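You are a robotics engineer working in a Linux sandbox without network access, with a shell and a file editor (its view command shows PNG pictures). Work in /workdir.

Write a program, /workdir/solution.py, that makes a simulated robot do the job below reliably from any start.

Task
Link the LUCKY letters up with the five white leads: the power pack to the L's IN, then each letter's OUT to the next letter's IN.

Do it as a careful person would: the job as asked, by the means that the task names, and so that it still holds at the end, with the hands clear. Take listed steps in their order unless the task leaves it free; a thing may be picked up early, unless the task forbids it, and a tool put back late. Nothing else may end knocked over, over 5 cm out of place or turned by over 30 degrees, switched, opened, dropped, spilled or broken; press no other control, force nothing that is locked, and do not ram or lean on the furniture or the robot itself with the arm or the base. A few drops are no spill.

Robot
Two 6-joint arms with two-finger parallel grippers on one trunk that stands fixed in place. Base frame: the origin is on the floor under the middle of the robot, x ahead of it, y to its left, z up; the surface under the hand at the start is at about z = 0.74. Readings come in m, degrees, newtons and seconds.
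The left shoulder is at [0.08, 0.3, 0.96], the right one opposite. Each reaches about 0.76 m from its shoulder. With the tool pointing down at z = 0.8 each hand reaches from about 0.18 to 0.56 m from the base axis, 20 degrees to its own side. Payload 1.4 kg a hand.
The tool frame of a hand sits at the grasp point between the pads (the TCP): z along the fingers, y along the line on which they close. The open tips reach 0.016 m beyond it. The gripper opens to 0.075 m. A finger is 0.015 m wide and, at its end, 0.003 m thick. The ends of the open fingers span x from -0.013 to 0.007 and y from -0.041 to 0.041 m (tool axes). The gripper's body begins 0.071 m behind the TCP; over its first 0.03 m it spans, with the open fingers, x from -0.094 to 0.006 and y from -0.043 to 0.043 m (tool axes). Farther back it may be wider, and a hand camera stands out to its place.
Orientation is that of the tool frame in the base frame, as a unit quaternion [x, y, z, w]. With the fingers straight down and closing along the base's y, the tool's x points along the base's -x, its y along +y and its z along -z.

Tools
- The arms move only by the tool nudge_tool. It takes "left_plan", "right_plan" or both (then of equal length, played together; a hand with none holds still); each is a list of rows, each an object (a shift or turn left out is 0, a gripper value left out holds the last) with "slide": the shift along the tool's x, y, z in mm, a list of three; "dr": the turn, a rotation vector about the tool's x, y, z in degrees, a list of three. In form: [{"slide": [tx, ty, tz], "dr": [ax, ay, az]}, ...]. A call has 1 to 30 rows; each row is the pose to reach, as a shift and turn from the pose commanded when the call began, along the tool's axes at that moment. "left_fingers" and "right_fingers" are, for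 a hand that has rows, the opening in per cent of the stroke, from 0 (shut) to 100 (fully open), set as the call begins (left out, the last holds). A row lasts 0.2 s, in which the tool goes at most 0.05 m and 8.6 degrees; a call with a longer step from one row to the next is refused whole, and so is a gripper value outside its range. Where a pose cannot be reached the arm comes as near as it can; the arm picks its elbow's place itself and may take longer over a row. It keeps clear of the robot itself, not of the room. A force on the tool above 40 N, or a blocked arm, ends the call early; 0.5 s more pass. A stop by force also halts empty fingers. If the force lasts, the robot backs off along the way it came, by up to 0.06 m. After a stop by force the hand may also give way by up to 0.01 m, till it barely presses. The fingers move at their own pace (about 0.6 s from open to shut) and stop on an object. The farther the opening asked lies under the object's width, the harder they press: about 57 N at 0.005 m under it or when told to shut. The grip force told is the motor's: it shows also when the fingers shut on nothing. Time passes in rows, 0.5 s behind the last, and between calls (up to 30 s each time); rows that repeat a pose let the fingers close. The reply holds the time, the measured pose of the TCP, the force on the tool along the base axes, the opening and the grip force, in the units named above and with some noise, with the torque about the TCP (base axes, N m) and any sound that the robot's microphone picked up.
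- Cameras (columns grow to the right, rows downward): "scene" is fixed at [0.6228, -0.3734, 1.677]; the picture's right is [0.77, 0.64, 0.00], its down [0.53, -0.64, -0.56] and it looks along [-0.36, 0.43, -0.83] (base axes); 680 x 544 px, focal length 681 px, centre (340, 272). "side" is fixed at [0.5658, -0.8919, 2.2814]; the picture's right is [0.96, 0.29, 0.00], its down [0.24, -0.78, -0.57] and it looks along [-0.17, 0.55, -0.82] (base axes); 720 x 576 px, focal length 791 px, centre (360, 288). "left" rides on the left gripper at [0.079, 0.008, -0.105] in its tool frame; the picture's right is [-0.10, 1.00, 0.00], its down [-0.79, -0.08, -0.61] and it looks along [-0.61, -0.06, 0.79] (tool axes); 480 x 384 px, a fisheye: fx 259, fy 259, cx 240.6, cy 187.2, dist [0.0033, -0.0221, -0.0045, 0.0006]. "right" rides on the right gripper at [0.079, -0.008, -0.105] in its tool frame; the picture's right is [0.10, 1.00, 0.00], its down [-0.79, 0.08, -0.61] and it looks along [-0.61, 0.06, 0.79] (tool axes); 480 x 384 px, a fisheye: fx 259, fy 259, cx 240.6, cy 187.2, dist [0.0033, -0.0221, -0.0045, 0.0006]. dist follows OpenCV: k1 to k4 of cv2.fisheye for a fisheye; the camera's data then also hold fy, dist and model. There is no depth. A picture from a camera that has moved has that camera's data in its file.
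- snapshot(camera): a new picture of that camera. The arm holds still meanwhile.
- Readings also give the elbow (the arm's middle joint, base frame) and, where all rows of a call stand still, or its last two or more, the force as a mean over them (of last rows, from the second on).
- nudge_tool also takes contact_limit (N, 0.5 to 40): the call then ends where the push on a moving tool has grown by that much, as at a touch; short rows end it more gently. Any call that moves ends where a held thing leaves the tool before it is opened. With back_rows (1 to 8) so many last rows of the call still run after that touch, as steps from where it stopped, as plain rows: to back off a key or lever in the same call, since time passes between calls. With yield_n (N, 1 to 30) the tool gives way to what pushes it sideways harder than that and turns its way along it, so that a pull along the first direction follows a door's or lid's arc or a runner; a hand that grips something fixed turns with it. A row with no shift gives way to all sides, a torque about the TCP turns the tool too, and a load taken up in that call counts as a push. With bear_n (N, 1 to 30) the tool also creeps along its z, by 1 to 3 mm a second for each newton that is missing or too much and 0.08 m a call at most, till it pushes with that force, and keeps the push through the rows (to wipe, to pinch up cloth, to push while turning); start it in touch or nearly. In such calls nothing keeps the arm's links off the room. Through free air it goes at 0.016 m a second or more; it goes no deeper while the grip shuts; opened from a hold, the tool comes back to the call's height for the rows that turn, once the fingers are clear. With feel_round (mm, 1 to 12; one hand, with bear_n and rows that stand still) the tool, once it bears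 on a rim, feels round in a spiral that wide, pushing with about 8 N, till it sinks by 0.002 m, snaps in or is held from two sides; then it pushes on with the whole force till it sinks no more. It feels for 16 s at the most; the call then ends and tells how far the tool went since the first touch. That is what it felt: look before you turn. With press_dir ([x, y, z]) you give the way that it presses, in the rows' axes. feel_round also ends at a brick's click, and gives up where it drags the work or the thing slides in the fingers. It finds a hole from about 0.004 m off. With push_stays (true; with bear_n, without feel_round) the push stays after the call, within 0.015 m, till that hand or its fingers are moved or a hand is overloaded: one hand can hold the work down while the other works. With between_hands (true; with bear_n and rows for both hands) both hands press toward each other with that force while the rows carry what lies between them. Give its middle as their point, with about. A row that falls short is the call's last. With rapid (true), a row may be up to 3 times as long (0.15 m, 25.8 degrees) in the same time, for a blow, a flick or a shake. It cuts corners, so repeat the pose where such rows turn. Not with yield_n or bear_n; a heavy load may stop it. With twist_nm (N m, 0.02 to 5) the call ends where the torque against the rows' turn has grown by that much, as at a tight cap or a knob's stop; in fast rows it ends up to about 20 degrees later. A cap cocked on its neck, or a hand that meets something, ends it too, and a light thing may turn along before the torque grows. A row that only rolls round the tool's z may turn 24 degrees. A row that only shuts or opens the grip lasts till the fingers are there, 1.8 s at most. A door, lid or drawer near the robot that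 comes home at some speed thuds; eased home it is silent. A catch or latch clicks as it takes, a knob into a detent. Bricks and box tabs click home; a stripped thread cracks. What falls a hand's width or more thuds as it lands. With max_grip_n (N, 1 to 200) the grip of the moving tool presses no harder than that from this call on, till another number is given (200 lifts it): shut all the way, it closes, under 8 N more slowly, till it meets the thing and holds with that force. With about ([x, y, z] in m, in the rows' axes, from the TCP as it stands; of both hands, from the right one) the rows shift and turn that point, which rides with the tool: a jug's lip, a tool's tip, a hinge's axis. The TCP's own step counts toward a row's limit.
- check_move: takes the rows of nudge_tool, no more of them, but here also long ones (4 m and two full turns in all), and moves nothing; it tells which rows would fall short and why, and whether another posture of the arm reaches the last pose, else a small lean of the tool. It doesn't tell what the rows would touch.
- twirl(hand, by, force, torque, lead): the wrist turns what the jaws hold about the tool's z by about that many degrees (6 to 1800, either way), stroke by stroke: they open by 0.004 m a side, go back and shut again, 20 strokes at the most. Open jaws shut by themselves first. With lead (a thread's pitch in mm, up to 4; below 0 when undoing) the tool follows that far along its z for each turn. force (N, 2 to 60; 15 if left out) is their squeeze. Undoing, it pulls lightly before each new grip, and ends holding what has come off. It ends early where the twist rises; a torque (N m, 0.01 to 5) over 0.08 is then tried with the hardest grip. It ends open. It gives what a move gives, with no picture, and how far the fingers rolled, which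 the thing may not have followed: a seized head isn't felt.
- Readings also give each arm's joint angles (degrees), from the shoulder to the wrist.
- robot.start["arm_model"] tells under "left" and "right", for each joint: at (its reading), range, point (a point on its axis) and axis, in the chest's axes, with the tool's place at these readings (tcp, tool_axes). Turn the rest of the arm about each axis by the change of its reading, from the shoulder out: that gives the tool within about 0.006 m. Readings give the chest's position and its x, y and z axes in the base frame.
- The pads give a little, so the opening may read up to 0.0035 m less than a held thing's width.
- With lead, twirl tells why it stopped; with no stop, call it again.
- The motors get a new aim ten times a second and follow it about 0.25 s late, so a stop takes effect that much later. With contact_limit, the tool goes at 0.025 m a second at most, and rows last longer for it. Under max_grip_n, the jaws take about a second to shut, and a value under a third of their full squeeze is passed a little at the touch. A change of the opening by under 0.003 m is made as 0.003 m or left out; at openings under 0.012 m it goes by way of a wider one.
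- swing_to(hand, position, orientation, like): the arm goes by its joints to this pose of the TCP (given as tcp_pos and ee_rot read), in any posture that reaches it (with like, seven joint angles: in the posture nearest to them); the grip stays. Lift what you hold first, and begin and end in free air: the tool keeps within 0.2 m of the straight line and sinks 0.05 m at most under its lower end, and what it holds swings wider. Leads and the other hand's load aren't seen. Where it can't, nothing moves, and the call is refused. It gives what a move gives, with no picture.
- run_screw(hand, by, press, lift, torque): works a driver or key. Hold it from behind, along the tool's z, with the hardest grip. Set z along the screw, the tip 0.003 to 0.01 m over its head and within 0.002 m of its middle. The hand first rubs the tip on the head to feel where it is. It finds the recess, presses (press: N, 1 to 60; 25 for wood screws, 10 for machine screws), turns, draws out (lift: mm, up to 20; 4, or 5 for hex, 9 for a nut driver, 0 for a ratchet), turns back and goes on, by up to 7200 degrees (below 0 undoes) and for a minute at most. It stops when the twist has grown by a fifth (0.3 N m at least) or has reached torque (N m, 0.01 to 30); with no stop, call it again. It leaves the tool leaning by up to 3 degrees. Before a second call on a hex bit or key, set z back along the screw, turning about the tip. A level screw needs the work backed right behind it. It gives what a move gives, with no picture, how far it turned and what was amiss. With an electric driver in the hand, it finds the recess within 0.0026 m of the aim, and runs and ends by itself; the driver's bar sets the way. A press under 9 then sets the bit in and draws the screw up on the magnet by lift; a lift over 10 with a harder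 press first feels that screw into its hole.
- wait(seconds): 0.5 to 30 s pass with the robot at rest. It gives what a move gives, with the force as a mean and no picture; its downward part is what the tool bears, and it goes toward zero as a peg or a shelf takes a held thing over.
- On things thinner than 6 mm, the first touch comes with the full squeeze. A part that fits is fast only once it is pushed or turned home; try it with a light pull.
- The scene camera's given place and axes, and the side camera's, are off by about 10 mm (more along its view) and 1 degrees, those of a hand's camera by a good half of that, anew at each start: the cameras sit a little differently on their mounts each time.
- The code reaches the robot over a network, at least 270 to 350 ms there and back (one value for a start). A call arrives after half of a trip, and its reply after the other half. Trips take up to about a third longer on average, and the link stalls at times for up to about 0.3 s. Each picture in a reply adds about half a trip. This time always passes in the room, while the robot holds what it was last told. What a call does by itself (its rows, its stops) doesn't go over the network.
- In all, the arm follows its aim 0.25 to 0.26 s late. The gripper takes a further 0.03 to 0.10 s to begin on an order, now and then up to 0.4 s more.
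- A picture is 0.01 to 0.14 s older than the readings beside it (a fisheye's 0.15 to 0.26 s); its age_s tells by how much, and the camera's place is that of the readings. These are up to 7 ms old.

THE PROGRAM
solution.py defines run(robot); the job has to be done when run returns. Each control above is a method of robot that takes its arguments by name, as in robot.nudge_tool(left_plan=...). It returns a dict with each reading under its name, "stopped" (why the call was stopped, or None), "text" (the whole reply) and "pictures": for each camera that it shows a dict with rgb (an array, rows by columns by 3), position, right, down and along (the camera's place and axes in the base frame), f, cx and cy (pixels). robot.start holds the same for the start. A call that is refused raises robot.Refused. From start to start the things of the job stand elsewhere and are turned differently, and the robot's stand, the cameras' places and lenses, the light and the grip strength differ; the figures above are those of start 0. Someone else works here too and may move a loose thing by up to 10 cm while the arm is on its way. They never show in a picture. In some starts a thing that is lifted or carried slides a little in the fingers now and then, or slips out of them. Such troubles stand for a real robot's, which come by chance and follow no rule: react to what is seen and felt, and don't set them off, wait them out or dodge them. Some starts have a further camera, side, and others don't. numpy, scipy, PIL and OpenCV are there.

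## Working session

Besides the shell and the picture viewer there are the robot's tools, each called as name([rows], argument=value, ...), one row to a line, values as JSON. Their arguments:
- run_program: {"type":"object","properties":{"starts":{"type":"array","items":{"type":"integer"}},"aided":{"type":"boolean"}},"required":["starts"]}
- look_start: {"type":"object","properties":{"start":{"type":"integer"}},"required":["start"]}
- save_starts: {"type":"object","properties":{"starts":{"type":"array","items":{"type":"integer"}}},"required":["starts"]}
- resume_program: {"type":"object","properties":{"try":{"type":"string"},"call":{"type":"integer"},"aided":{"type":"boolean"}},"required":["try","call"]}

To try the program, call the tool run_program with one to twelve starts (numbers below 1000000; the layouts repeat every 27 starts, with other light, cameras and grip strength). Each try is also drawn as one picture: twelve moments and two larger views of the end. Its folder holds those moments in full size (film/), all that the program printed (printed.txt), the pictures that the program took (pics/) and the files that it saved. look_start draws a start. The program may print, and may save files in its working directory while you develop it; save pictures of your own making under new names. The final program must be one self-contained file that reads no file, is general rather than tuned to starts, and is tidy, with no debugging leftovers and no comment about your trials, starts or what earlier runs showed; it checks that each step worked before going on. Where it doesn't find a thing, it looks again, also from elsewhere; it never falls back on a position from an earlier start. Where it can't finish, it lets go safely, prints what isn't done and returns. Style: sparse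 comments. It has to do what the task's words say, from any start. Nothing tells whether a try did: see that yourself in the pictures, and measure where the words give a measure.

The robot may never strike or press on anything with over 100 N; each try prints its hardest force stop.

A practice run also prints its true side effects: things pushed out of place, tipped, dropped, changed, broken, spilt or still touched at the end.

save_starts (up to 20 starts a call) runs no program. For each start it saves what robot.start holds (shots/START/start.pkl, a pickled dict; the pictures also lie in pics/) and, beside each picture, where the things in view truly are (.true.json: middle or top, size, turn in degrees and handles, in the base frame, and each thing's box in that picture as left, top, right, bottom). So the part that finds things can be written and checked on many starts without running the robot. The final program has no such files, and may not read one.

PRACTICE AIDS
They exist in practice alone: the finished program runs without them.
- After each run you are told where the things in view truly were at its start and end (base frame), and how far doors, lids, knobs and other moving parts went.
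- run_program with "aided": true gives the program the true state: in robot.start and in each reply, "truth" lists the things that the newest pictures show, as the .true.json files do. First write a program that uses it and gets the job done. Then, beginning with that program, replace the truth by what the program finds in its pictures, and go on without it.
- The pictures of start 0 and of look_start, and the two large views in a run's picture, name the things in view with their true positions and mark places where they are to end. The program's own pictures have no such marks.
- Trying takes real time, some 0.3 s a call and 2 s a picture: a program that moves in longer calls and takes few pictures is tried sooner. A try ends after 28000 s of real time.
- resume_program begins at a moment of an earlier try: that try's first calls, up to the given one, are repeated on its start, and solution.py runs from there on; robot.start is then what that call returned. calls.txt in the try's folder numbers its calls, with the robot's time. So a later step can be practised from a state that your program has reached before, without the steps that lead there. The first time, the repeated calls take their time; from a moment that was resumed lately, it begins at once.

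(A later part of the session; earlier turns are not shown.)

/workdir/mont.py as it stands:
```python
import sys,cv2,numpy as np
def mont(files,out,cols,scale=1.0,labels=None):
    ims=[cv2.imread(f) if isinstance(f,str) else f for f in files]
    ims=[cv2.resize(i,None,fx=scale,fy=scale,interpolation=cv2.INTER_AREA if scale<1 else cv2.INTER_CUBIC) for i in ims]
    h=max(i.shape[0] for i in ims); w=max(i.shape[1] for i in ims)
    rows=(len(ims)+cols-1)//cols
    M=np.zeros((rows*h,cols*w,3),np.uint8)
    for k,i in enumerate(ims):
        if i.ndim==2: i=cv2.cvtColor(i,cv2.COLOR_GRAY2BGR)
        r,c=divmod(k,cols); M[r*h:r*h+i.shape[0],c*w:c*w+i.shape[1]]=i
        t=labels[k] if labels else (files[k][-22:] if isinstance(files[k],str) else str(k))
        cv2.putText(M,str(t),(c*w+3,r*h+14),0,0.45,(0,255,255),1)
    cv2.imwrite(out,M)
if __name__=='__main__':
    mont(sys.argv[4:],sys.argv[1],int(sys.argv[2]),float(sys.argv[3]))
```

View /workdir/v/a.png

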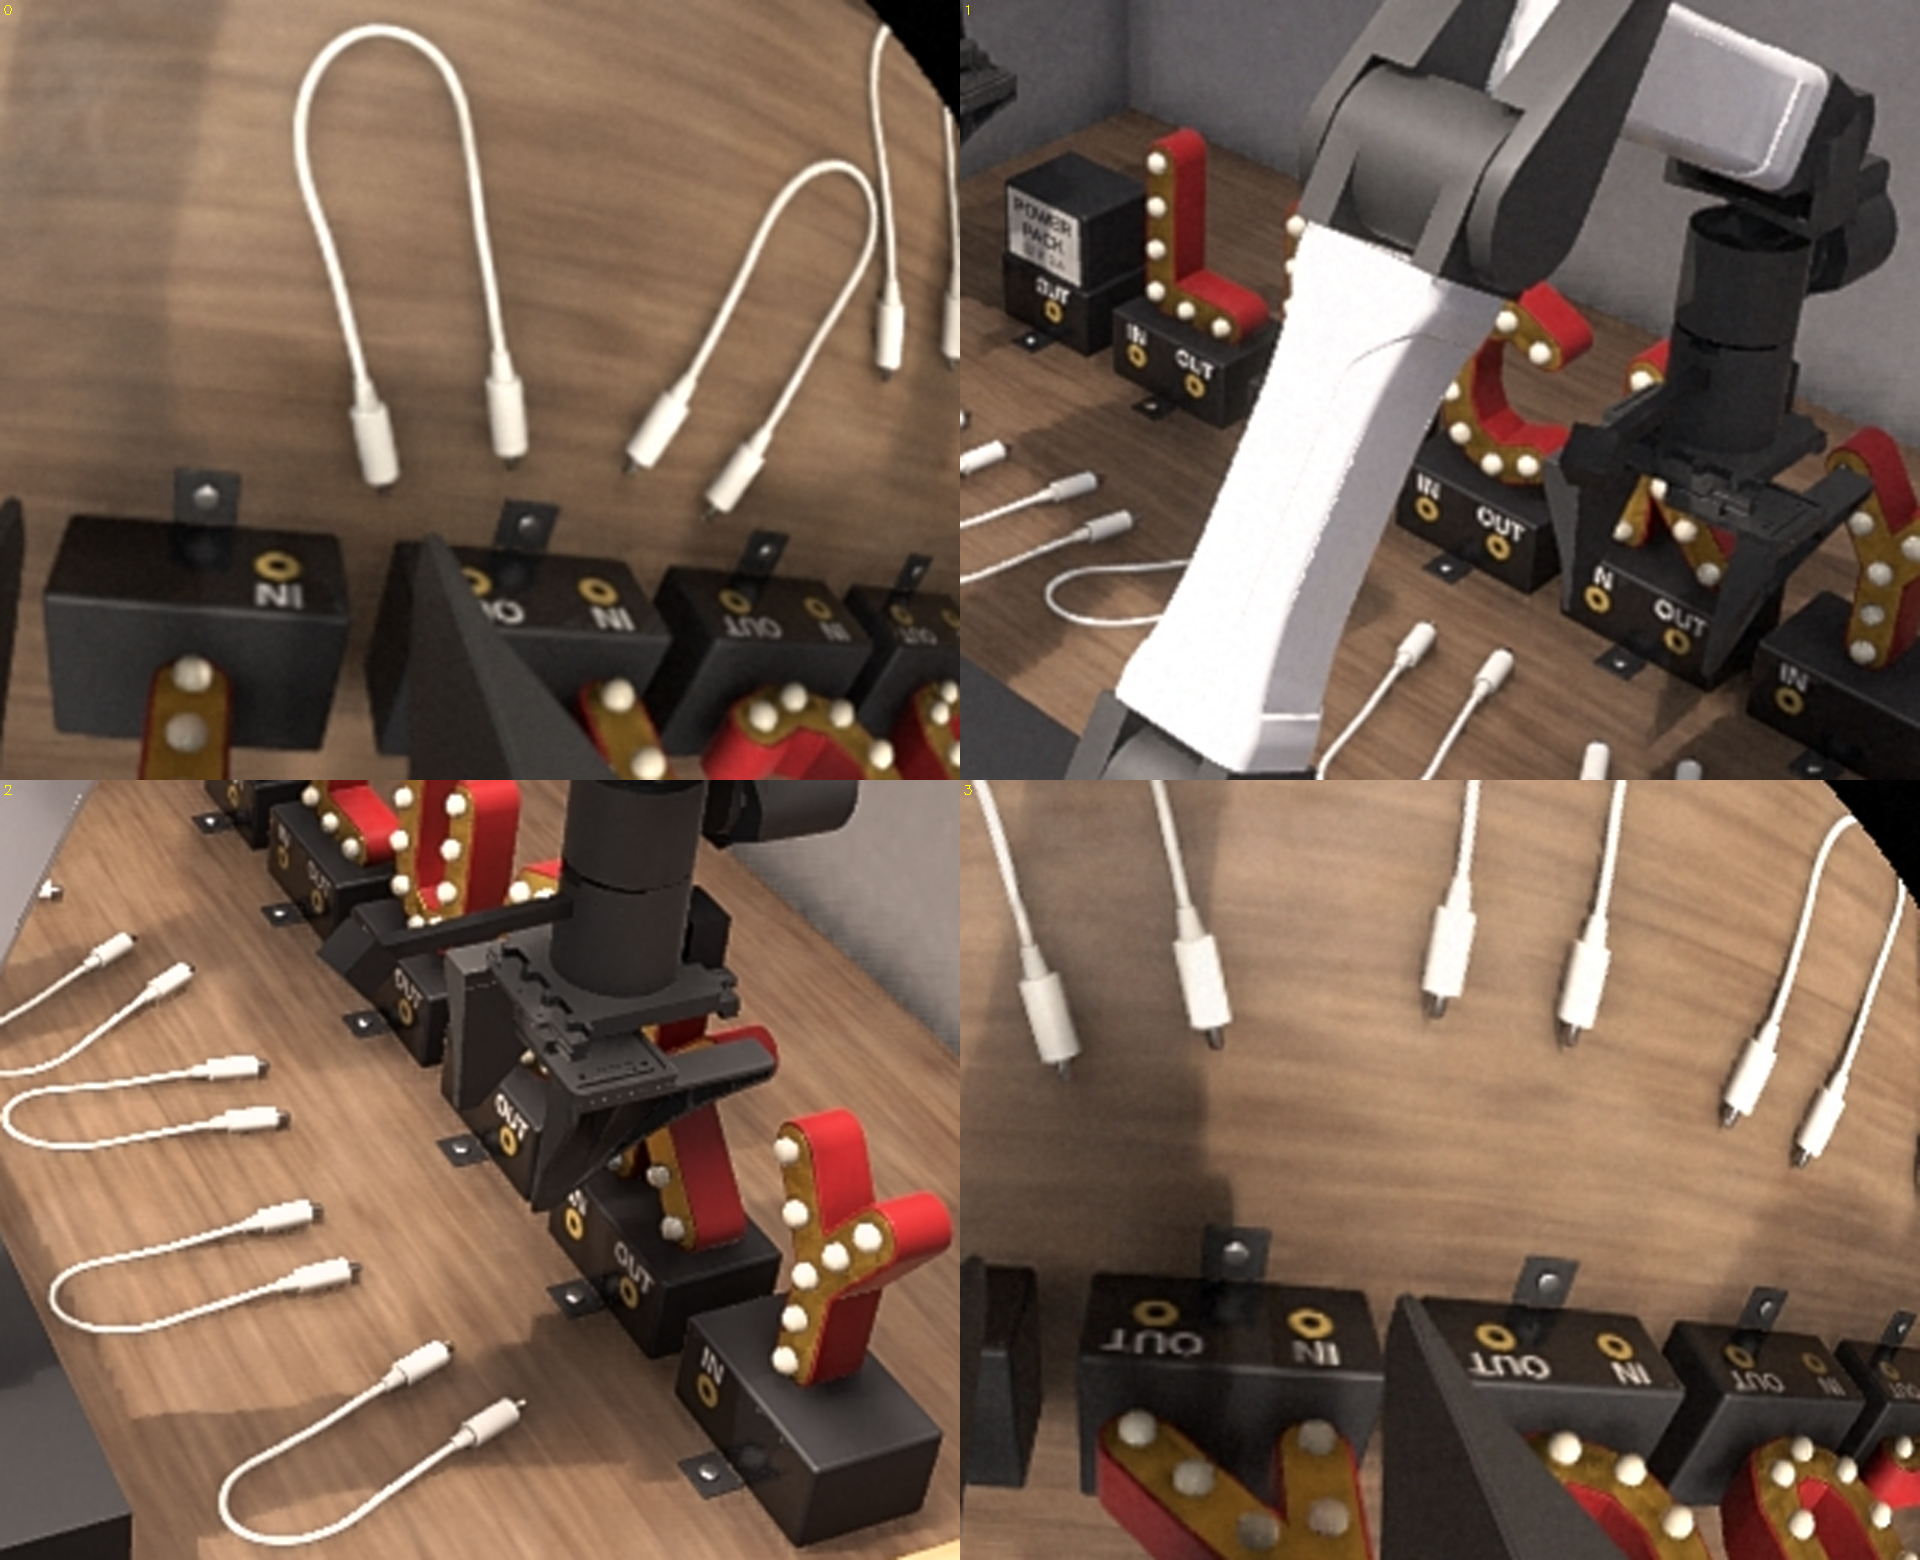

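```bash
cd /workdir; cat > geo.py <<'E'
import numpy as np,cv2
def project(p,P):
    P=np.asarray(P,float)
    R=np.array([p['right'],p['down'],p['along']]); q=(P-np.array(p['position']))@R.T
    if p.get('model')=='fisheye':
        r=np.hypot(q[...,0],q[...,1]); th=np.arctan2(r,q[...,2]); k=p['dist']
        t2=th*th; td=th*(1+t2*(k[0]+t2*(k[1]+t2*(k[2]+t2*k[3])))); s=td/np.maximum(r,1e-12)
        return np.stack([p['f']*s*q[...,0]+p['cx'],p['fy']*s*q[...,1]+p['cy']],-1)
    return np.stack([p['f']*q[...,0]/q[...,2]+p['cx'],p['f']*q[...,1]/q[...,2]+p['cy']],-1)
def ortho(p,z=0.745,xr=(0.15,0.7),yr=(-0.55,0.55),res=0.001):
    xs=np.arange(xr[1],xr[0],-res); ys=np.arange(yr[1],yr[0],-res)
    X,Y=np.meshgrid(xs,ys,indexing='ij'); uv=project(p,np.stack([X,Y,np.full_like(X,z)],-1)).astype(np.float32)
    return cv2.remap(np.ascontiguousarray(p['rgb'][...,::-1]),uv[...,0],uv[...,1],cv2.INTER_CUBIC)
E
python3 - <<'E'
import pickle
from geo import *
from mont import mont
ims=[];L=[]
for s in [20,26,9,23,7,3]:
    d=pickle.load(open(f'shots/{s}/start.pkl','rb'))
    for c in['scene','side']:
        ims.append(ortho(d['pictures'][c],res=0.0013));L.append(f'{s} {c}')
mont(ims,'v/a.png',2,0.9,L)
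E
```

```text
(no output)
```

View /workdir/v/a.png

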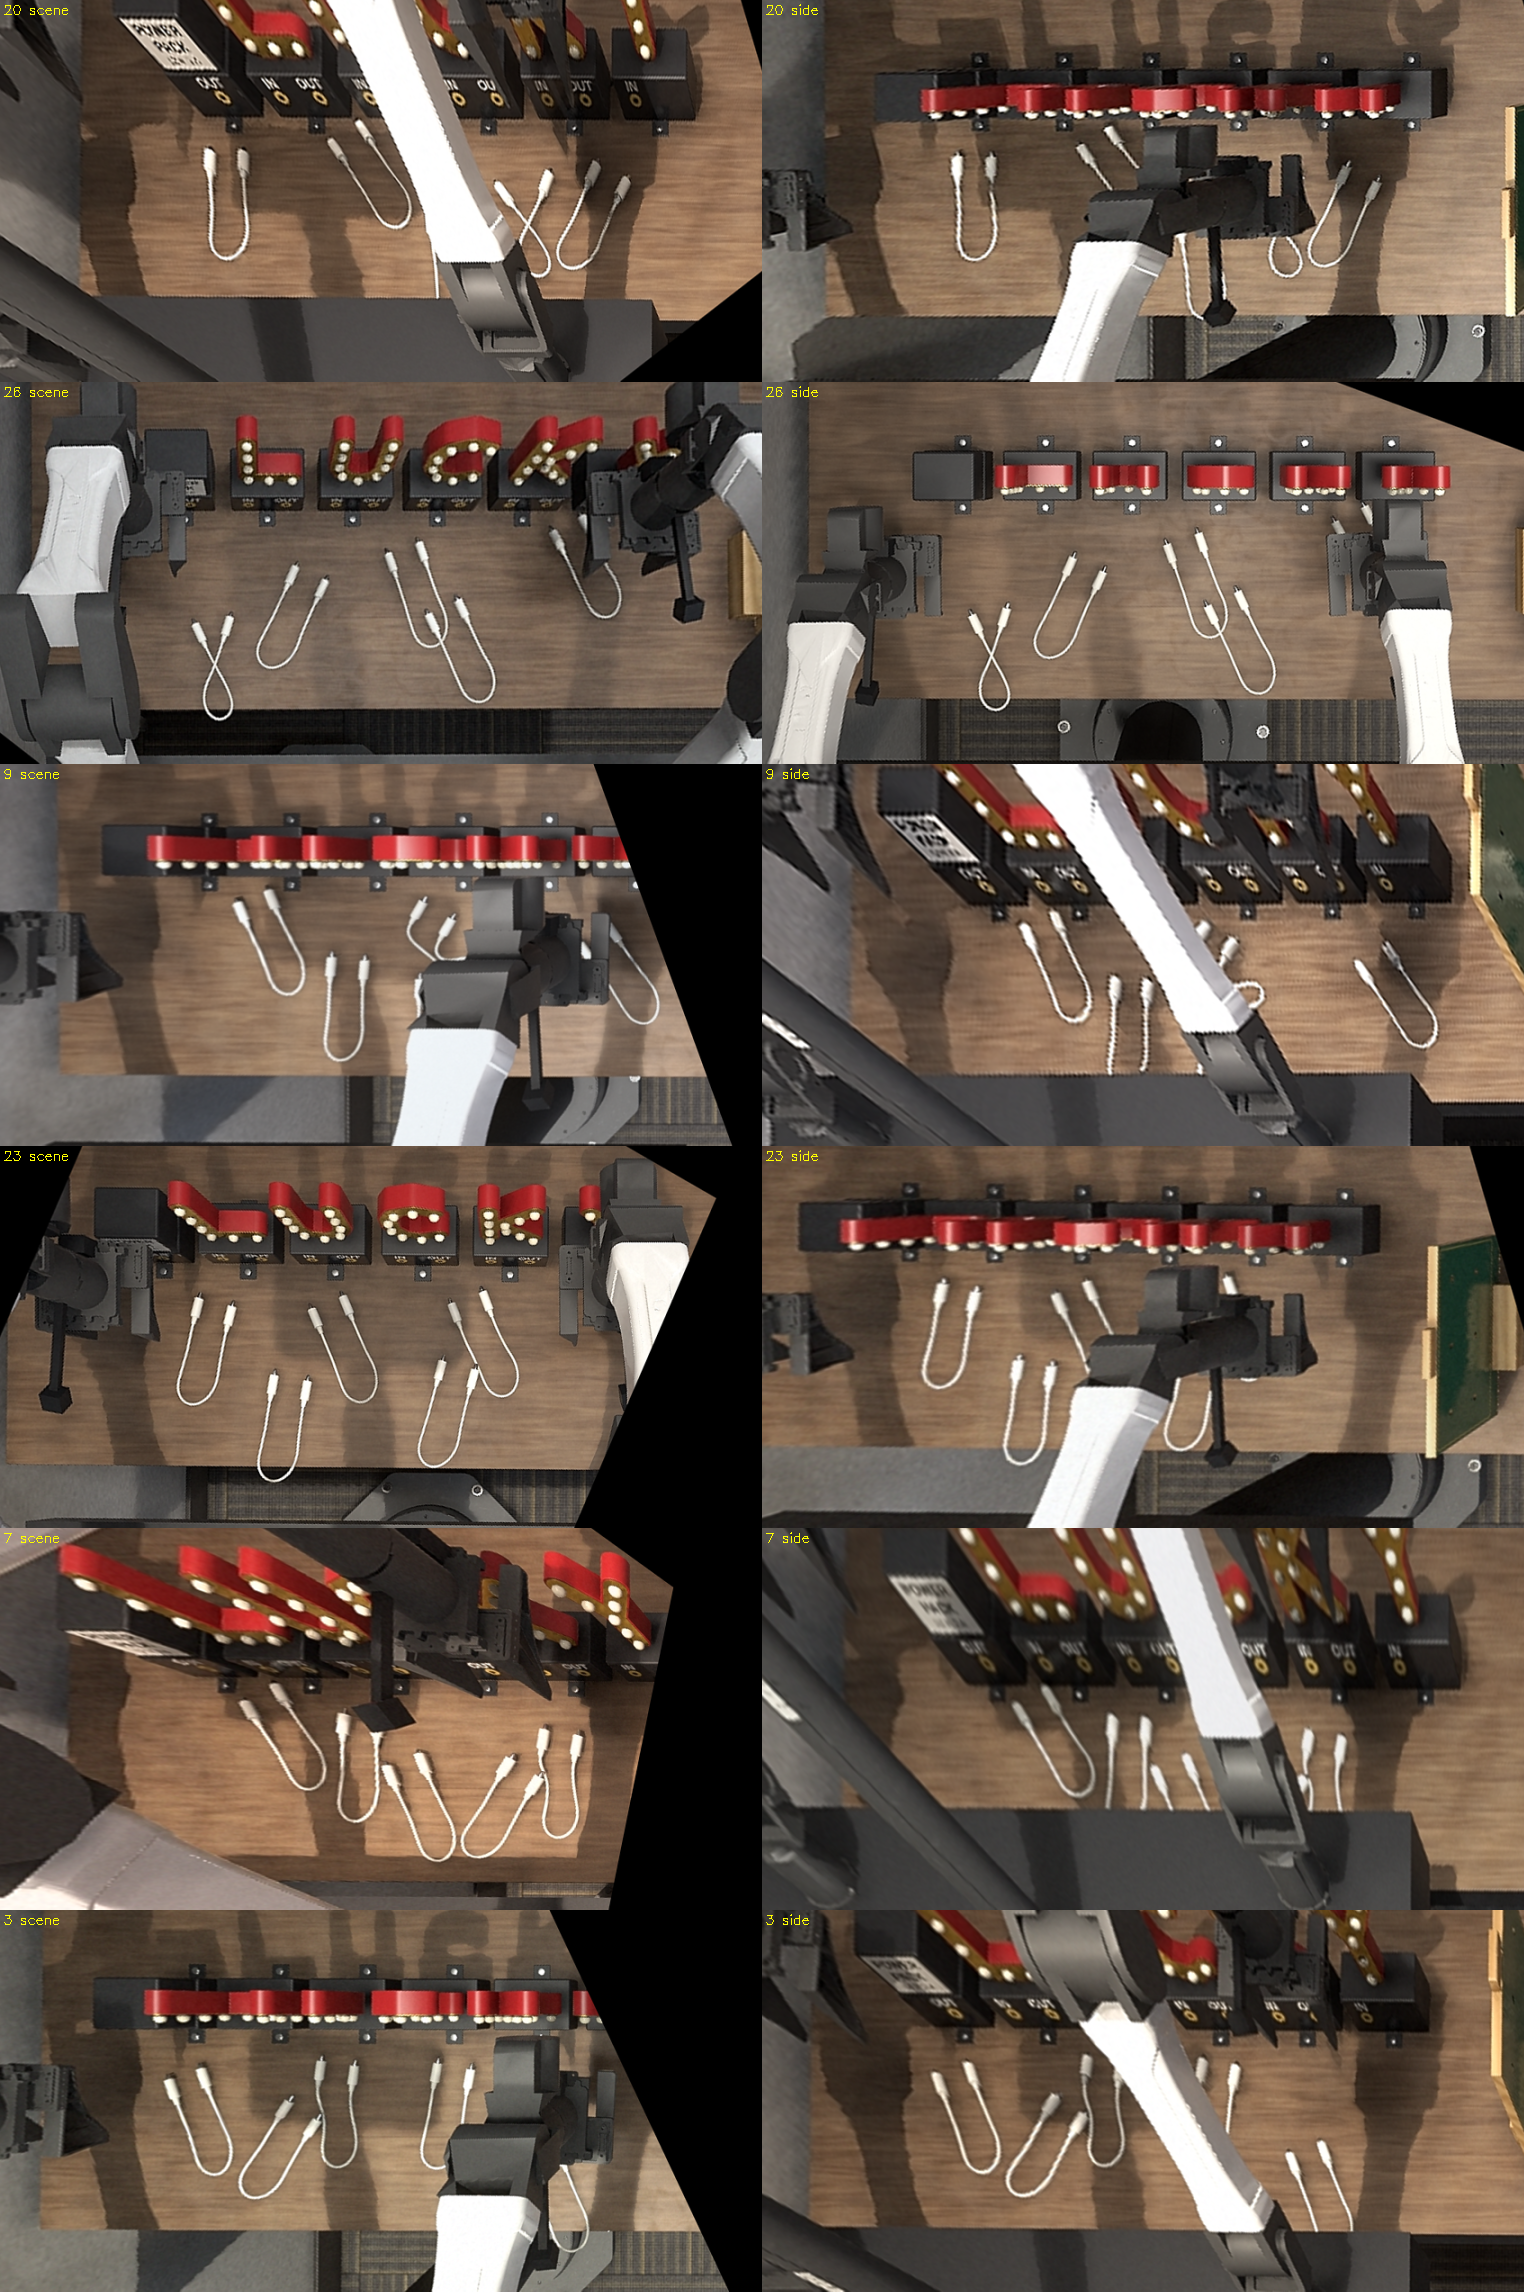

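```bash
cd /workdir; cat > kin.py <<'E'
import numpy as np,pickle
from scipy.spatial.transform import Rotation as Rot
from scipy.optimize import least_squares
class Arm:
    def __init__(s,m,chest):
        s.at=np.array(m['at']);s.P=np.array(m['point'])+chest;s.A=np.array(m['axis']);s.tcp=np.array(m['tcp'])+chest
        s.R=Rot.from_matrix(np.array(m['tool_axes']).T).as_matrix(); s.rng=np.array(m['range'])
    def fk(s,q,pts=False):
        R=np.eye(3);t=np.zeros(3);out=[]
        for i in range(7):
            out.append(R@s.P[i]+t)
            if i==2: continue
            r=Rot.from_rotvec(s.A[i]/np.linalg.norm(s.A[i])*np.radians(q[i]-s.at[i])).as_matrix()
            t=t+R@(s.P[i]-r@s.P[i]);R=R@r
        if pts: return np.array(out)
        return R@s.tcp+t,R@s.R
    def ik(s,p,R,q0=None):
        idx=[0,1,3,4,5,6]; q=(s.at if q0 is None else q0).copy()
        def f(x):
            q[idx]=x;a,b=s.fk(q);return np.r_[(a-p)*1000,Rot.from_matrix(b@R.T).as_rotvec()*200]
        r=least_squares(f,q[idx],bounds=(s.rng[idx,0],s.rng[idx,1]));q[idx]=r.x
        return q,np.linalg.norm(r.fun)
def tool(yaw,tilt):
    return Rot.from_euler('z',yaw,degrees=True).as_matrix()@Rot.from_euler('y',-tilt,degrees=True).as_matrix()@np.diag([-1.,1,-1])
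if __name__=='__main__':
    d=pickle.load(open('shots/0/start.pkl','rb'))
    a=Arm(d['arm_model']['left'],np.array(d['chest position']))
    np.set_printoptions(precision=0,suppress=True,linewidth=200)
    for tilt in(40,):
      for x in(0.29,0.35,0.45,0.52):
        for y in(0.35,0.2,0.05,-0.1,-0.2):
          s=''
          for yaw in(-60,-35,0,35,60):
            q,e=a.ik(np.array([x,y,0.757]),tool(yaw,tilt)); s+=f' {yaw}:{q[[0,1,3,4,5,6]]}'+('' if e<1 else f'X{e:.0f}')
          print(tilt,x,y,s)
E
python3 kin.py
```

```text
40 0.29 0.35  -60:[-30.  19. 147.  15.  50. -90.] -35:[-28.  13. 160. -13.  55. -57.] 0:[-18.  12. 172. -42.  79. -14.] 35:[ -3.  11. 170. -36. 110.  26.] 60:[  4.  13. 160. -13. 125.  57.]
40 0.29 0.2  -60:[ 11.  13. 162. -24.  61. -42.] -35:[ 19.  13. 168. -41.  80. -13.] 0:[ 33.  13. 166. -34. 110.  26.] 35:[ 40.  17. 151.  -1. 128.  71.] 60:[ 40.  25. 137.  27. 129. 103.]
40 0.29 0.05  -60:[ 44.  23. 148. -30.  80. -12.] -35:[ 51.  23. 148. -30. 100.  12.] 0:[ 58.  26. 137.  -7. 123.  51.] 35:[ 60.  36. 116.  32. 130.  96.] 60:[ 56.  43. 103.  52. 124. 118.]X17
40 0.29 -0.1  -60:[ 60.  38. 117. -15.  90.   0.] -35:[ 65.  40. 113.  -9. 109.  23.] 0:[ 69.  47.  96.  20. 127.  63.] 35:[ 69.  63.  63.  65. 129. 108.] 60:[ 64.  71.  46.  82. 119. 118.]X44
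40 0.29 -0.2  -60:[66. 52. 89. -1. 94.  5.] -35:[ 70.  55.  82.   8. 111.  28.] 0:[ 73.  68.  53.  45. 128.  68.] 35:[ 72.  87.  14.  85. 128. 108.]X31 60:[ 68.  86.  15.  88. 119. 118.]X73
40 0.35 0.35  -60:[-24.  26. 135.  14.  50. -82.] -35:[-22.  20. 149. -13.  57. -49.] 0:[-13.  18. 159. -36.  82. -10.] 35:[ -2.  18. 156. -29. 110.  26.] 60:[  3.  21. 146.  -8. 125.  56.]
40 0.35 0.2  -60:[  8.  21. 148. -16.  60. -44.] -35:[ 14.  19. 155. -32.  77. -16.] 0:[ 25.  20. 154. -31. 106.  19.] 35:[ 32.  23. 141.  -3. 126.  61.] 60:[ 33.  30. 127.  26. 130.  94.]
40 0.35 0.05  -60:[ 36.  29. 136. -22.  75. -19.] -35:[ 42.  28. 138. -26.  95.   5.] 0:[ 49.  31. 129.  -9. 119.  41.] 35:[ 52.  40. 109.  29. 130.  86.] 60:[ 51.  49.  90.  57. 127. 117.]
40 0.35 -0.1  -60:[ 53.  43. 107. -10.  86.  -5.] -35:[ 57.  44. 105.  -7. 104.  17.] 0:[ 62.  50.  89.  19. 124.  55.] 35:[ 62.  68.  53.  66. 130. 100.] 60:[ 60.  80.  28.  88. 123. 118.]X28
40 0.35 -0.2  -60:[60. 58. 78.  5. 90. -0.] -35:[ 63.  60.  73.  11. 108.  22.] 0:[ 67.  74.  41.  47. 126.  60.] 35:[ 67.  87.  14.  77. 129.  99.]X40 60:[ 64.  87.  14.  84. 122. 118.]X74
40 0.45 0.35  -60:[-18.  38. 112.  20.  51. -74.] -35:[-16.  32. 126.  -6.  60. -43.] 0:[ -9.  30. 135. -24.  84.  -7.] 35:[ -1.  31. 131. -17. 111.  27.] 60:[  2.  34. 121.   4. 125.  55.]
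40 0.45 0.2  -60:[  6.  34. 122.  -2.  59. -47.] -35:[ 10.  31. 131. -19.  74. -20.] 0:[ 18.  31. 132. -21. 101.  14.] 35:[ 23.  35. 120.   1. 123.  51.] 60:[ 25.  42. 104.  30. 130.  83.]
40 0.45 0.05  -60:[ 28.  40. 112.  -8.  70. -26.] -35:[ 32.  39. 116. -15.  88.  -2.] 0:[ 38.  41. 110.  -5. 113.  31.] 35:[ 41.  50.  90.  30. 129.  73.] 60:[ 42.  62.  65.  63. 129. 105.]
40 0.45 -0.1  -60:[ 44.  54.  84.   3.  80. -13.] -35:[47. 54. 85.  2. 98.  9.] 0:[ 52.  61.  69.  22. 120.  44.] 35:[ 53.  87.  14.  75. 130.  86.]X8 60:[ 52.  87.  14.  85. 127. 113.]X43
40 0.45 -0.2  -60:[51. 73. 47. 21. 84. -7.] -35:[ 54.  74.  44.  24. 102.  15.] 0:[ 58.  88.  14.  49. 122.  49.]X16 35:[ 58.  88.  14.  63. 129.  85.]X62 60:[ 57.  87.  14.  74. 126. 112.]X96
40 0.52 0.35  -60:[-15.  49.  91.  28.  52. -71.] -35:[-13.  42. 107.   2.  61. -40.] 0:[ -7.  39. 116. -15.  85.  -6.] 35:[ -1.  40. 112.  -7. 111.  27.] 60:[  2.  45. 100.  14. 125.  55.]
40 0.52 0.2  -60:[  5.  45. 101.   9.  58. -48.] -35:[  8.  41. 111.  -9.  73. -21.] 0:[ 14.  40. 113. -12.  99.  11.] 35:[ 20.  45. 101.   8. 122.  47.] 60:[ 21.  53.  83.  37. 129.  78.]
40 0.52 0.05  -60:[ 24.  50.  92.   4.  68. -29.] -35:[27. 48. 98. -5. 85. -6.] 0:[ 33.  50.  93.   2. 110.  26.] 35:[ 36.  60.  69.  36. 127.  66.] 60:[ 37.  82.  23.  80. 130.  98.]
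40 0.52 -0.1  -60:[ 38.  66.  60.  16.  76. -17.] -35:[42. 65. 63. 12. 94.  5.] 0:[ 46.  74.  43.  33. 118.  38.] 35:[ 48.  88.  14.  63. 129.  76.]X32 60:[ 47.  87.  14.  74. 128. 102.]X67
40 0.52 -0.2  -60:[ 46.  90.  14.  34.  81. -11.]X17 -35:[49. 90. 14. 34. 99. 10.]X17 0:[ 52.  90.  14.  40. 119.  41.]X40 35:[ 53.  89.  14.  52. 129.  76.]X83 60:[ 52.  88.  14.  63. 127. 103.]X117
```

```bash
cd /workdir; cat > solution.py <<'E'
import numpy as np, os, sys, time
from scipy.spatial.transform import Rotation as Rot
def tool(yaw,tilt):
    return Rot.from_euler('z',yaw,degrees=True).as_matrix()@Rot.from_euler('y',-tilt,degrees=True).as_matrix()@np.diag([-1.,1,-1])
def run(robot):
    print(os.getcwd(), os.listdir('.'), os.path.exists('/workdir/kin.py'), [a for a in dir(robot) if a[0]!='_'])
    st={'r':robot.start}
    h='left'
    def pose():
        r=st['r']; return np.array(r[h+'_tcp_pos']),Rot.from_quat(r[h+'_ee_rot']).as_matrix()
    def go(p,R,step=0.03,**kw):
        p0,R0=pose(); d=R0.T@(np.array(p)-p0); w=Rot.from_matrix(R0.T@R).as_rotvec(degrees=True)
        n=int(max(1,np.ceil(np.linalg.norm(d)/step),np.ceil(np.linalg.norm(w)/6)))
        rows=[{'slide':list(d*1000*k/n),'dr':list(w*k/n)} for k in range(1,n+1)]
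        t=time.time()
        r=st['r']=robot.nudge_tool(**{h+'_plan':rows},**kw)
        p1,R1=pose()
        print('go',np.round(p,4),'err',np.round((p1-p)*1000,1),np.round(Rot.from_matrix(R1@R.T).as_rotvec(degrees=True),1),r['stopped'],list(r['pictures']),round(time.time()-t,1), r['time'], r[h+'_ft_force'])
        return r
    r=go([0.33,0.25,0.88],tool(0,20))
    print(r['text']); print(r.keys())
    r=robot.snapshot(camera='left'); print(r.keys(), r['text'])
    go([0.33,0.25,0.88],tool(0,20))
    go([0.33,0.15,0.88],tool(0,0)); robot.snapshot(camera='left')
    go([0.36,0.25,0.82],tool(0,40)); robot.snapshot(camera='left')
    go([0.36,0.25,0.82],tool(0,40))
    go([0.36,0.25,0.82],tool(0,40))
    go([0.389,0.294,0.80],tool(7,40),left_fingers=45); robot.snapshot(camera='left')
    go([0.389,0.294,0.80],tool(7,40))
    go([0.389,0.294,0.775],tool(7,40)); robot.snapshot(camera='left')
    r=go([0.389,0.294,0.775],tool(7,40),left_fingers=0); robot.snapshot(camera='left')
    robot.snapshot(camera='scene');robot.snapshot(camera='side')
    r=robot.snapshot(camera='left')
    print(r['truth'])
    print(robot.check_move(left_plan=[{'slide':[0,0,-300]}]))
E
```

```text
(no output)
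```

run_program(starts=[0], aided=true)

```text
start 0: the program ran to its end; ended at 19 s after 20 calls; force stops 0; side effects: none; picture: runs/003_start0/film.png
truly, at the start (base frame, m): link lead middle [0.304, 0.309, 0.743]; barrel plug middle [0.384, 0.342, 0.746], turned -83.0 degrees; barrel plug middle [0.389, 0.294, 0.746], turned -83.0 degrees; link lead middle [0.292, 0.221, 0.743]; barrel plug middle [0.377, 0.212, 0.746], turned -112.0 degrees; barrel plug middle [0.36, 0.168, 0.746], turned -112.0 degrees; link lead middle [0.24, 0.073, 0.743]; barrel plug middle [0.325, 0.088, 0.746], turned -96.0 degrees; barrel plug middle [0.32, 0.04, 0.746], turned -96.0 degrees; link lead middle [0.254, -0.11, 0.743]; barrel plug middle [0.312, -0.046, 0.746], turned -58.0 degrees; barrel plug middle [0.337, -0.086, 0.746], turned -58.0 degrees; link lead middle [0.249, -0.217, 0.743]; barrel plug middle [0.32, -0.169, 0.746], turned -72.0 degrees; barrel plug middle [0.335, -0.214, 0.746], turned -72.0 degrees; peg board middle [0.375, -0.475, 0.856], turned 0.0 degrees
truly, at the end (base frame, m): link lead middle [0.304, 0.309, 0.743]; barrel plug middle [0.384, 0.342, 0.746], turned -83.0 degrees; barrel plug middle [0.389, 0.294, 0.746], turned -83.0 degrees; link lead middle [0.292, 0.221, 0.743]; barrel plug middle [0.377, 0.212, 0.746], turned -112.0 degrees; barrel plug middle [0.36, 0.168, 0.746], turned -112.0 degrees; link lead middle [0.24, 0.073, 0.743]; barrel plug middle [0.325, 0.088, 0.746], turned -96.0 degrees; barrel plug middle [0.32, 0.04, 0.746], turned -96.0 degrees; link lead middle [0.254, -0.11, 0.743]; barrel plug middle [0.312, -0.046, 0.746], turned -58.0 degrees; barrel plug middle [0.337, -0.086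, 0.746], turned -58.0 degrees; link lead middle [0.249, -0.217, 0.743]; barrel plug middle [0.32, -0.169, 0.746], turned -72.0 degrees; barrel plug middle [0.335, -0.214, 0.746], turned -72.0 degrees; peg board middle [0.375, -0.475, 0.856], turned 0.0 degrees
e)", 'truth': [{'name': 'link lead', 'centre': [0.304, 0.309, 0.743], 'corners': [[0.362, 0.34, 0.746], [0.257, 0.322, 0.742], [0.26, 0.291, 0.742], [0.368, 0.292, 0.746]], 'top_z': 0.746}, {'name': 'barrel plug', 'centre': [0.384, 0.342, 0.746], 'size': [0.012, 0.012, 0.046], 'yaw': -83.0, 'tilt': 90, 'foot_top_z': [0.74, 0.752]}, {'name': 'barrel plug', 'centre': [0.389, 0.294, 0.746], 'size': [0.012, 0.012, 0.046], 'yaw': -83.0, 'tilt': 90, 'foot_top_z': [0.74, 0.752]}, {'name': 'link lead', 'centre': [0.292, 0.221, 0.743], 'corners': [[0.256, 0.255, 0.742], [0.245, 0.226, 0.742], [0.34, 0.176, 0.746], [0.358, 0.22, 0.746]], 'top_z': 0.746}, {'name': 'barrel plug', 'centre': [0.377, 0.212, 0.746], 'size': [0.012, 0.012, 0.046], 'yaw': -112.0, 'tilt': 90, 'foot_top_z': [0.74, 0.752]}, {'name': 'barrel plug', 'centre': [0.36, 0.168, 0.746], 'size': [0.012, 0.012, 0.046], 'yaw': -112.0, 'tilt': 90, 'foot_top_z': [0.74, 0.752]}, {'name': 'link lead', 'centre': [0.24, 0.073, 0.743], 'corners': [[0.197, 0.096, 0.742], [0.193, 0.065, 0.742], [0.298, 0.043, 0.746], [0.304, 0.09, 0.746]], 'top_z': 0.746}, {'name': 'barrel plug', 'centre': [0.325, 0.088, 0.746], 'size': [0.012, 0.012, 0.046], 'yaw': -96.0, 'tilt': 90, 'foot_top_z': [0.74, 0.752]}, {'name': 'barrel plug', 'centre': [0.32, 0.04, 0.746], 'size': [0.012, 0.012, 0.046], 'yaw': -96.0, 'tilt': 90, 'foot_top_z': [0.74, 0.752]}, {'name': 'link lead', 'centre': [0.254, -0.11, 0.743], 'corners': [[0.294, -0.057, 0.746], [0.206, -0.119, 0.742], [0.223, -0.145, 0.742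], [0.319, -0.098, 0.746]], 'top_z': 0.746}, {'name': 'barrel plug', 'centre': [0.312, -0.046, 0.746], 'size': [0.012, 0.012, 0.046], 'yaw': -58.0, 'tilt': 90, 'foot_top_z': [0.74, 0.752]}, {'name': 'barrel plug', 'centre': [0.337, -0.086, 0.746], 'size': [0.012, 0.012, 0.046], 'yaw': -58.0, 'tilt': 90, 'foot_top_z': [0.74, 0.752]}, {'name': 'link lead', 'centre': [0.249, -0.217, 0.743], 'corners': [[0.299, -0.175, 0.746], [0.2, -0.215, 0.742], [0.21, -0.244, 0.742], [0.315, -0.221, 0.746]], 'top_z': 0.746}, {'name': 'barrel plug', 'centre': [0.32, -0.169, 0.746], 'size': [0.012, 0.012, 0.046], 'yaw': -72.0, 'tilt': 90, 'foot_top_z': [0.74, 0.752]}, {'name': 'barrel plug', 'centre': [0.335, -0.214, 0.746], 'size': [0.012, 0.012, 0.046], 'yaw': -72.0, 'tilt': 90, 'foot_top_z': [0.74, 0.752]}, {'name': 'peg board', 'centre': [0.375, -0.475, 0.856], 'size': [0.26, 0.216, 0.012], 'yaw': 0.0, 'tilt': 90, 'foot_top_z': [0.748, 0.964]}], 'pictures': {}}
```

```bash
cd /workdir; ls -R runs/003_start0; cut -c1-700 runs/003_start0/printed.txt; cat runs/003_start0/calls.txt | cut -c1-200; python3 mont.py v/a.png 3 1.3 runs/003_start0/pics/*left.png
```

```text
runs/003_start0:
calls.txt
film
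film.png
pics
printed.txt
solution.py

runs/003_start0/film:
00_0s.png
01_0s.png
02_5s.png
03_5s.png
04_11s.png
05_11s.png
06_16s.png
07_16s.png
08_17s.png
09_17s.png
10_19s.png
11_19s.png

runs/003_start0/pics:
000_left.json
000_left.png
000_right.json
000_right.png
000_scene.json
000_scene.png
000_side.json
000_side.png
002_left.json
002_left.png
005_left.json
005_left.png
008_left.json
008_left.png
013_left.json
013_left.png
016_left.json
016_left.png
018_left.json
018_left.png
020_scene.json
020_scene.png
021_side.json
021_side.png
022_left.json
022_left.png
/workdir/runs/003_start0 ['.link', 'solution.py', 'printed.txt', 'pics'] True ['Refused', 'start']
go [0.33 0.25 0.88] err [-5.6  1.8 -1. ] [-0.   2.6 -1.3] None [] 0.7 1.5 [3.5, 0.5, 1.1]
time: 1.5
left_tcp_pos: [0.3244, 0.2518, 0.879]
left_ee_rot: [0.011, 0.988, -0.002, 0.151]
left_ft_force: [3.5, 0.5, 1.1]
left_wrist_torque: [-0.03, 0.07, -0.08]
left_finger_gap: 0.075
left_gripper_force: 0.1
left_joint angles: [10.6, -2.5, 0.0, 130.2, 35.1, 92.7, 9.0]
left_elbow: [0.0679, 0.2978, 1.2241]
right_tcp_pos: [0.3961, -0.3016, 0.8826]
right_ee_rot: [-0.001, 1.0, 0.004, -0.002]
right_ft_force: [0.0, 0.2, 0.5]
right_wrist_torque: [-0.03, 0.0, -0.01]
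right_finger_gap: 0.075
right_gripper_force: 0.2
right_joint angles: [-0.4, 26.8, 0.0, 93.7, 59.7, 89.6, -0.6]
right_elbow: [0.199, -0.3011, 1.196]
left joints allow a turn about the tool's z of: [140.0, -110.0]
chest position: [-0.0001, -0.0, 0.96]
chest axes: [[1.0, 0.0, 0.0], [0.0, 1.0, 0.0], [0.0, 0.0, 1.0]]
dict_keys(['stopped', 'text', 'time', 'left_tcp_pos', 'left_ee_rot', 'left_ft_force', 'left_wrist_torque', 'left_finger_gap', 'left_gripper_force', 'left_joint angles', 'left_elbow', 'right_tcp_pos', 'right_ee_rot', 'right_ft_force', 'right_wrist_torque', 'right_finger_gap', 'right_gripper_force', 'right_joint angles', 'right_elbow', "left joints allow a turn about the tool's z of", 'chest position', 'chest axes', 'truth', 'pictures'])
dict_keys(['stopped', 'text', 'taken', 'truth', 'pictures']) taken
go [0.33 0.25 0.88] err [ 4.8 -0.6 -0.1] [-0.2 -1.2  0.7] None [] 0.6 3.1 [5.8, 0.9, 1.8]
go [0.33 0.15 0.88] err [4.6 1.8 1.4] [ 0.2 -2.9 -0.2] None [] 0.9 4.8 [-6.4, 4.8, -0.5]
go [0.36 0.25 0.82] err [-17.4  -4.3  -9.7] [0.  5.4 1. ] None [] 1.2 7.6 [4.0, -2.5, -1.4]
go [0.36 0.25 0.82] err [ 5.9 -0.8  3.7] [-0.2 -2.1  0.2] None [] 0.6 9.1 [5.8, -2.1, -1.9]
go [0.36 0.25 0.82] err [6.6 0.4 4.2] [ 0.1 -2.2 -0.1] None [] 0.5 10.1 [2.5, -2.5, -2.3]
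go [0.389 0.294 0.8  ] err [-9.3  1.8 -1.3] [0.2 1.5 0.3] None [] 0.6 11.4 [-4.2, -0.5, 1.7]
go [0.389 0.294 0.8  ] err [2.2 0.2 2.2] [-0.1 -0.3 -0.1] None [] 0.7 13.0 [-5.2, -0.6, 2.3]
go [0.389 0.294 0.775] err [ 1.7 -0.2 -0.7] [ 0.   0.3 -0. ] None [] 0.6 14.1 [-0.2, 0.1, 1.2]
go [0.389 0.294 0.775] err [ 7.1 -0.1  2.7] [-0.  -1.2  0. ] None [] 0.9 16.1 [1.5, 0.2, 1.6]
[{'name': 'link lead', 'centre': [0.304, 0.309, 0.743], 'corners': [[0.362, 0.34, 0.746], [0.257, 0.322, 0.742], [0.26, 0.291, 0.742], [0.368, 0.292, 0.746]], 'top_z': 0.746}, {'name': 'barrel plug', 'centre': [0.384, 0.342, 0.746], 'size': [0.012, 0.012, 0.046], 'yaw': -83.0, 'tilt': 90, 'foot_top_z': [0.74, 0.752]}, {'name': 'barrel plug', 'centre': [0.389, 0.294, 0.746], 'size': [0.012, 0.012, 0.046], 'yaw': -83.0, 'tilt': 90, 'foot_top_z': [0.74, 0.752]}, {'name': 'link lead', 'centre': [0.292, 0.221, 0.743], 'corners': [[0.256, 0.255, 0.742], [0.245, 0.226, 0.742], [0.34, 0.176, 0.746], [0.358, 0.22, 0.746]], 'top_z': 0.746}, {'name': 'barrel plug', 'centre': [0.377, 0.212, 0.746], 'siz
{'stopped': None, 'text': "left hand would fall short: row 1 (row 1: the arm would meet the robot's body; short by 0.129 m and 0.0 degrees; another posture of the arm reaches the last pose)", 'left hand would fall short': "row 1 (row 1: the arm would meet the robot's body; short by 0.129 m and 0.0 degrees; another posture of the arm reaches the last pose)", 'truth': [{'name': 'link lead', 'centre': [0.304, 0.309, 0.743], 'corners': [[0.362, 0.34, 0.746], [0.257, 0.322, 0.742], [0.26, 0.291, 0.742], [0.368, 0.292, 0.746]], 'top_z': 0.746}, {'name': 'barrel plug', 'centre': [0.384, 0.342, 0.746], 'size': [0.012, 0.012, 0.046], 'yaw': -83.0, 'tilt': 90, 'foot_top_z': [0.74, 0.752]}, {'name': 'b
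1 1.5 s nudge_tool
2 1.9 s snapshot
3 3.1 s nudge_tool
4 4.8 s nudge_tool
5 5.2 s snapshot
6 7.6 s nudge_tool
7 7.9 s snapshot
8 9.1 s nudge_tool
9 10.1 s nudge_tool
10 11.4 s nudge_tool
11 11.7 s snapshot
12 13.0 s nudge_tool
13 14.1 s nudge_tool
14 14.4 s snapshot
15 16.1 s nudge_tool
16 16.5 s snapshot
17 17.0 s snapshot
18 17.5 s snapshot
19 18.0 s snapshot
20 18.5 s check_move
```

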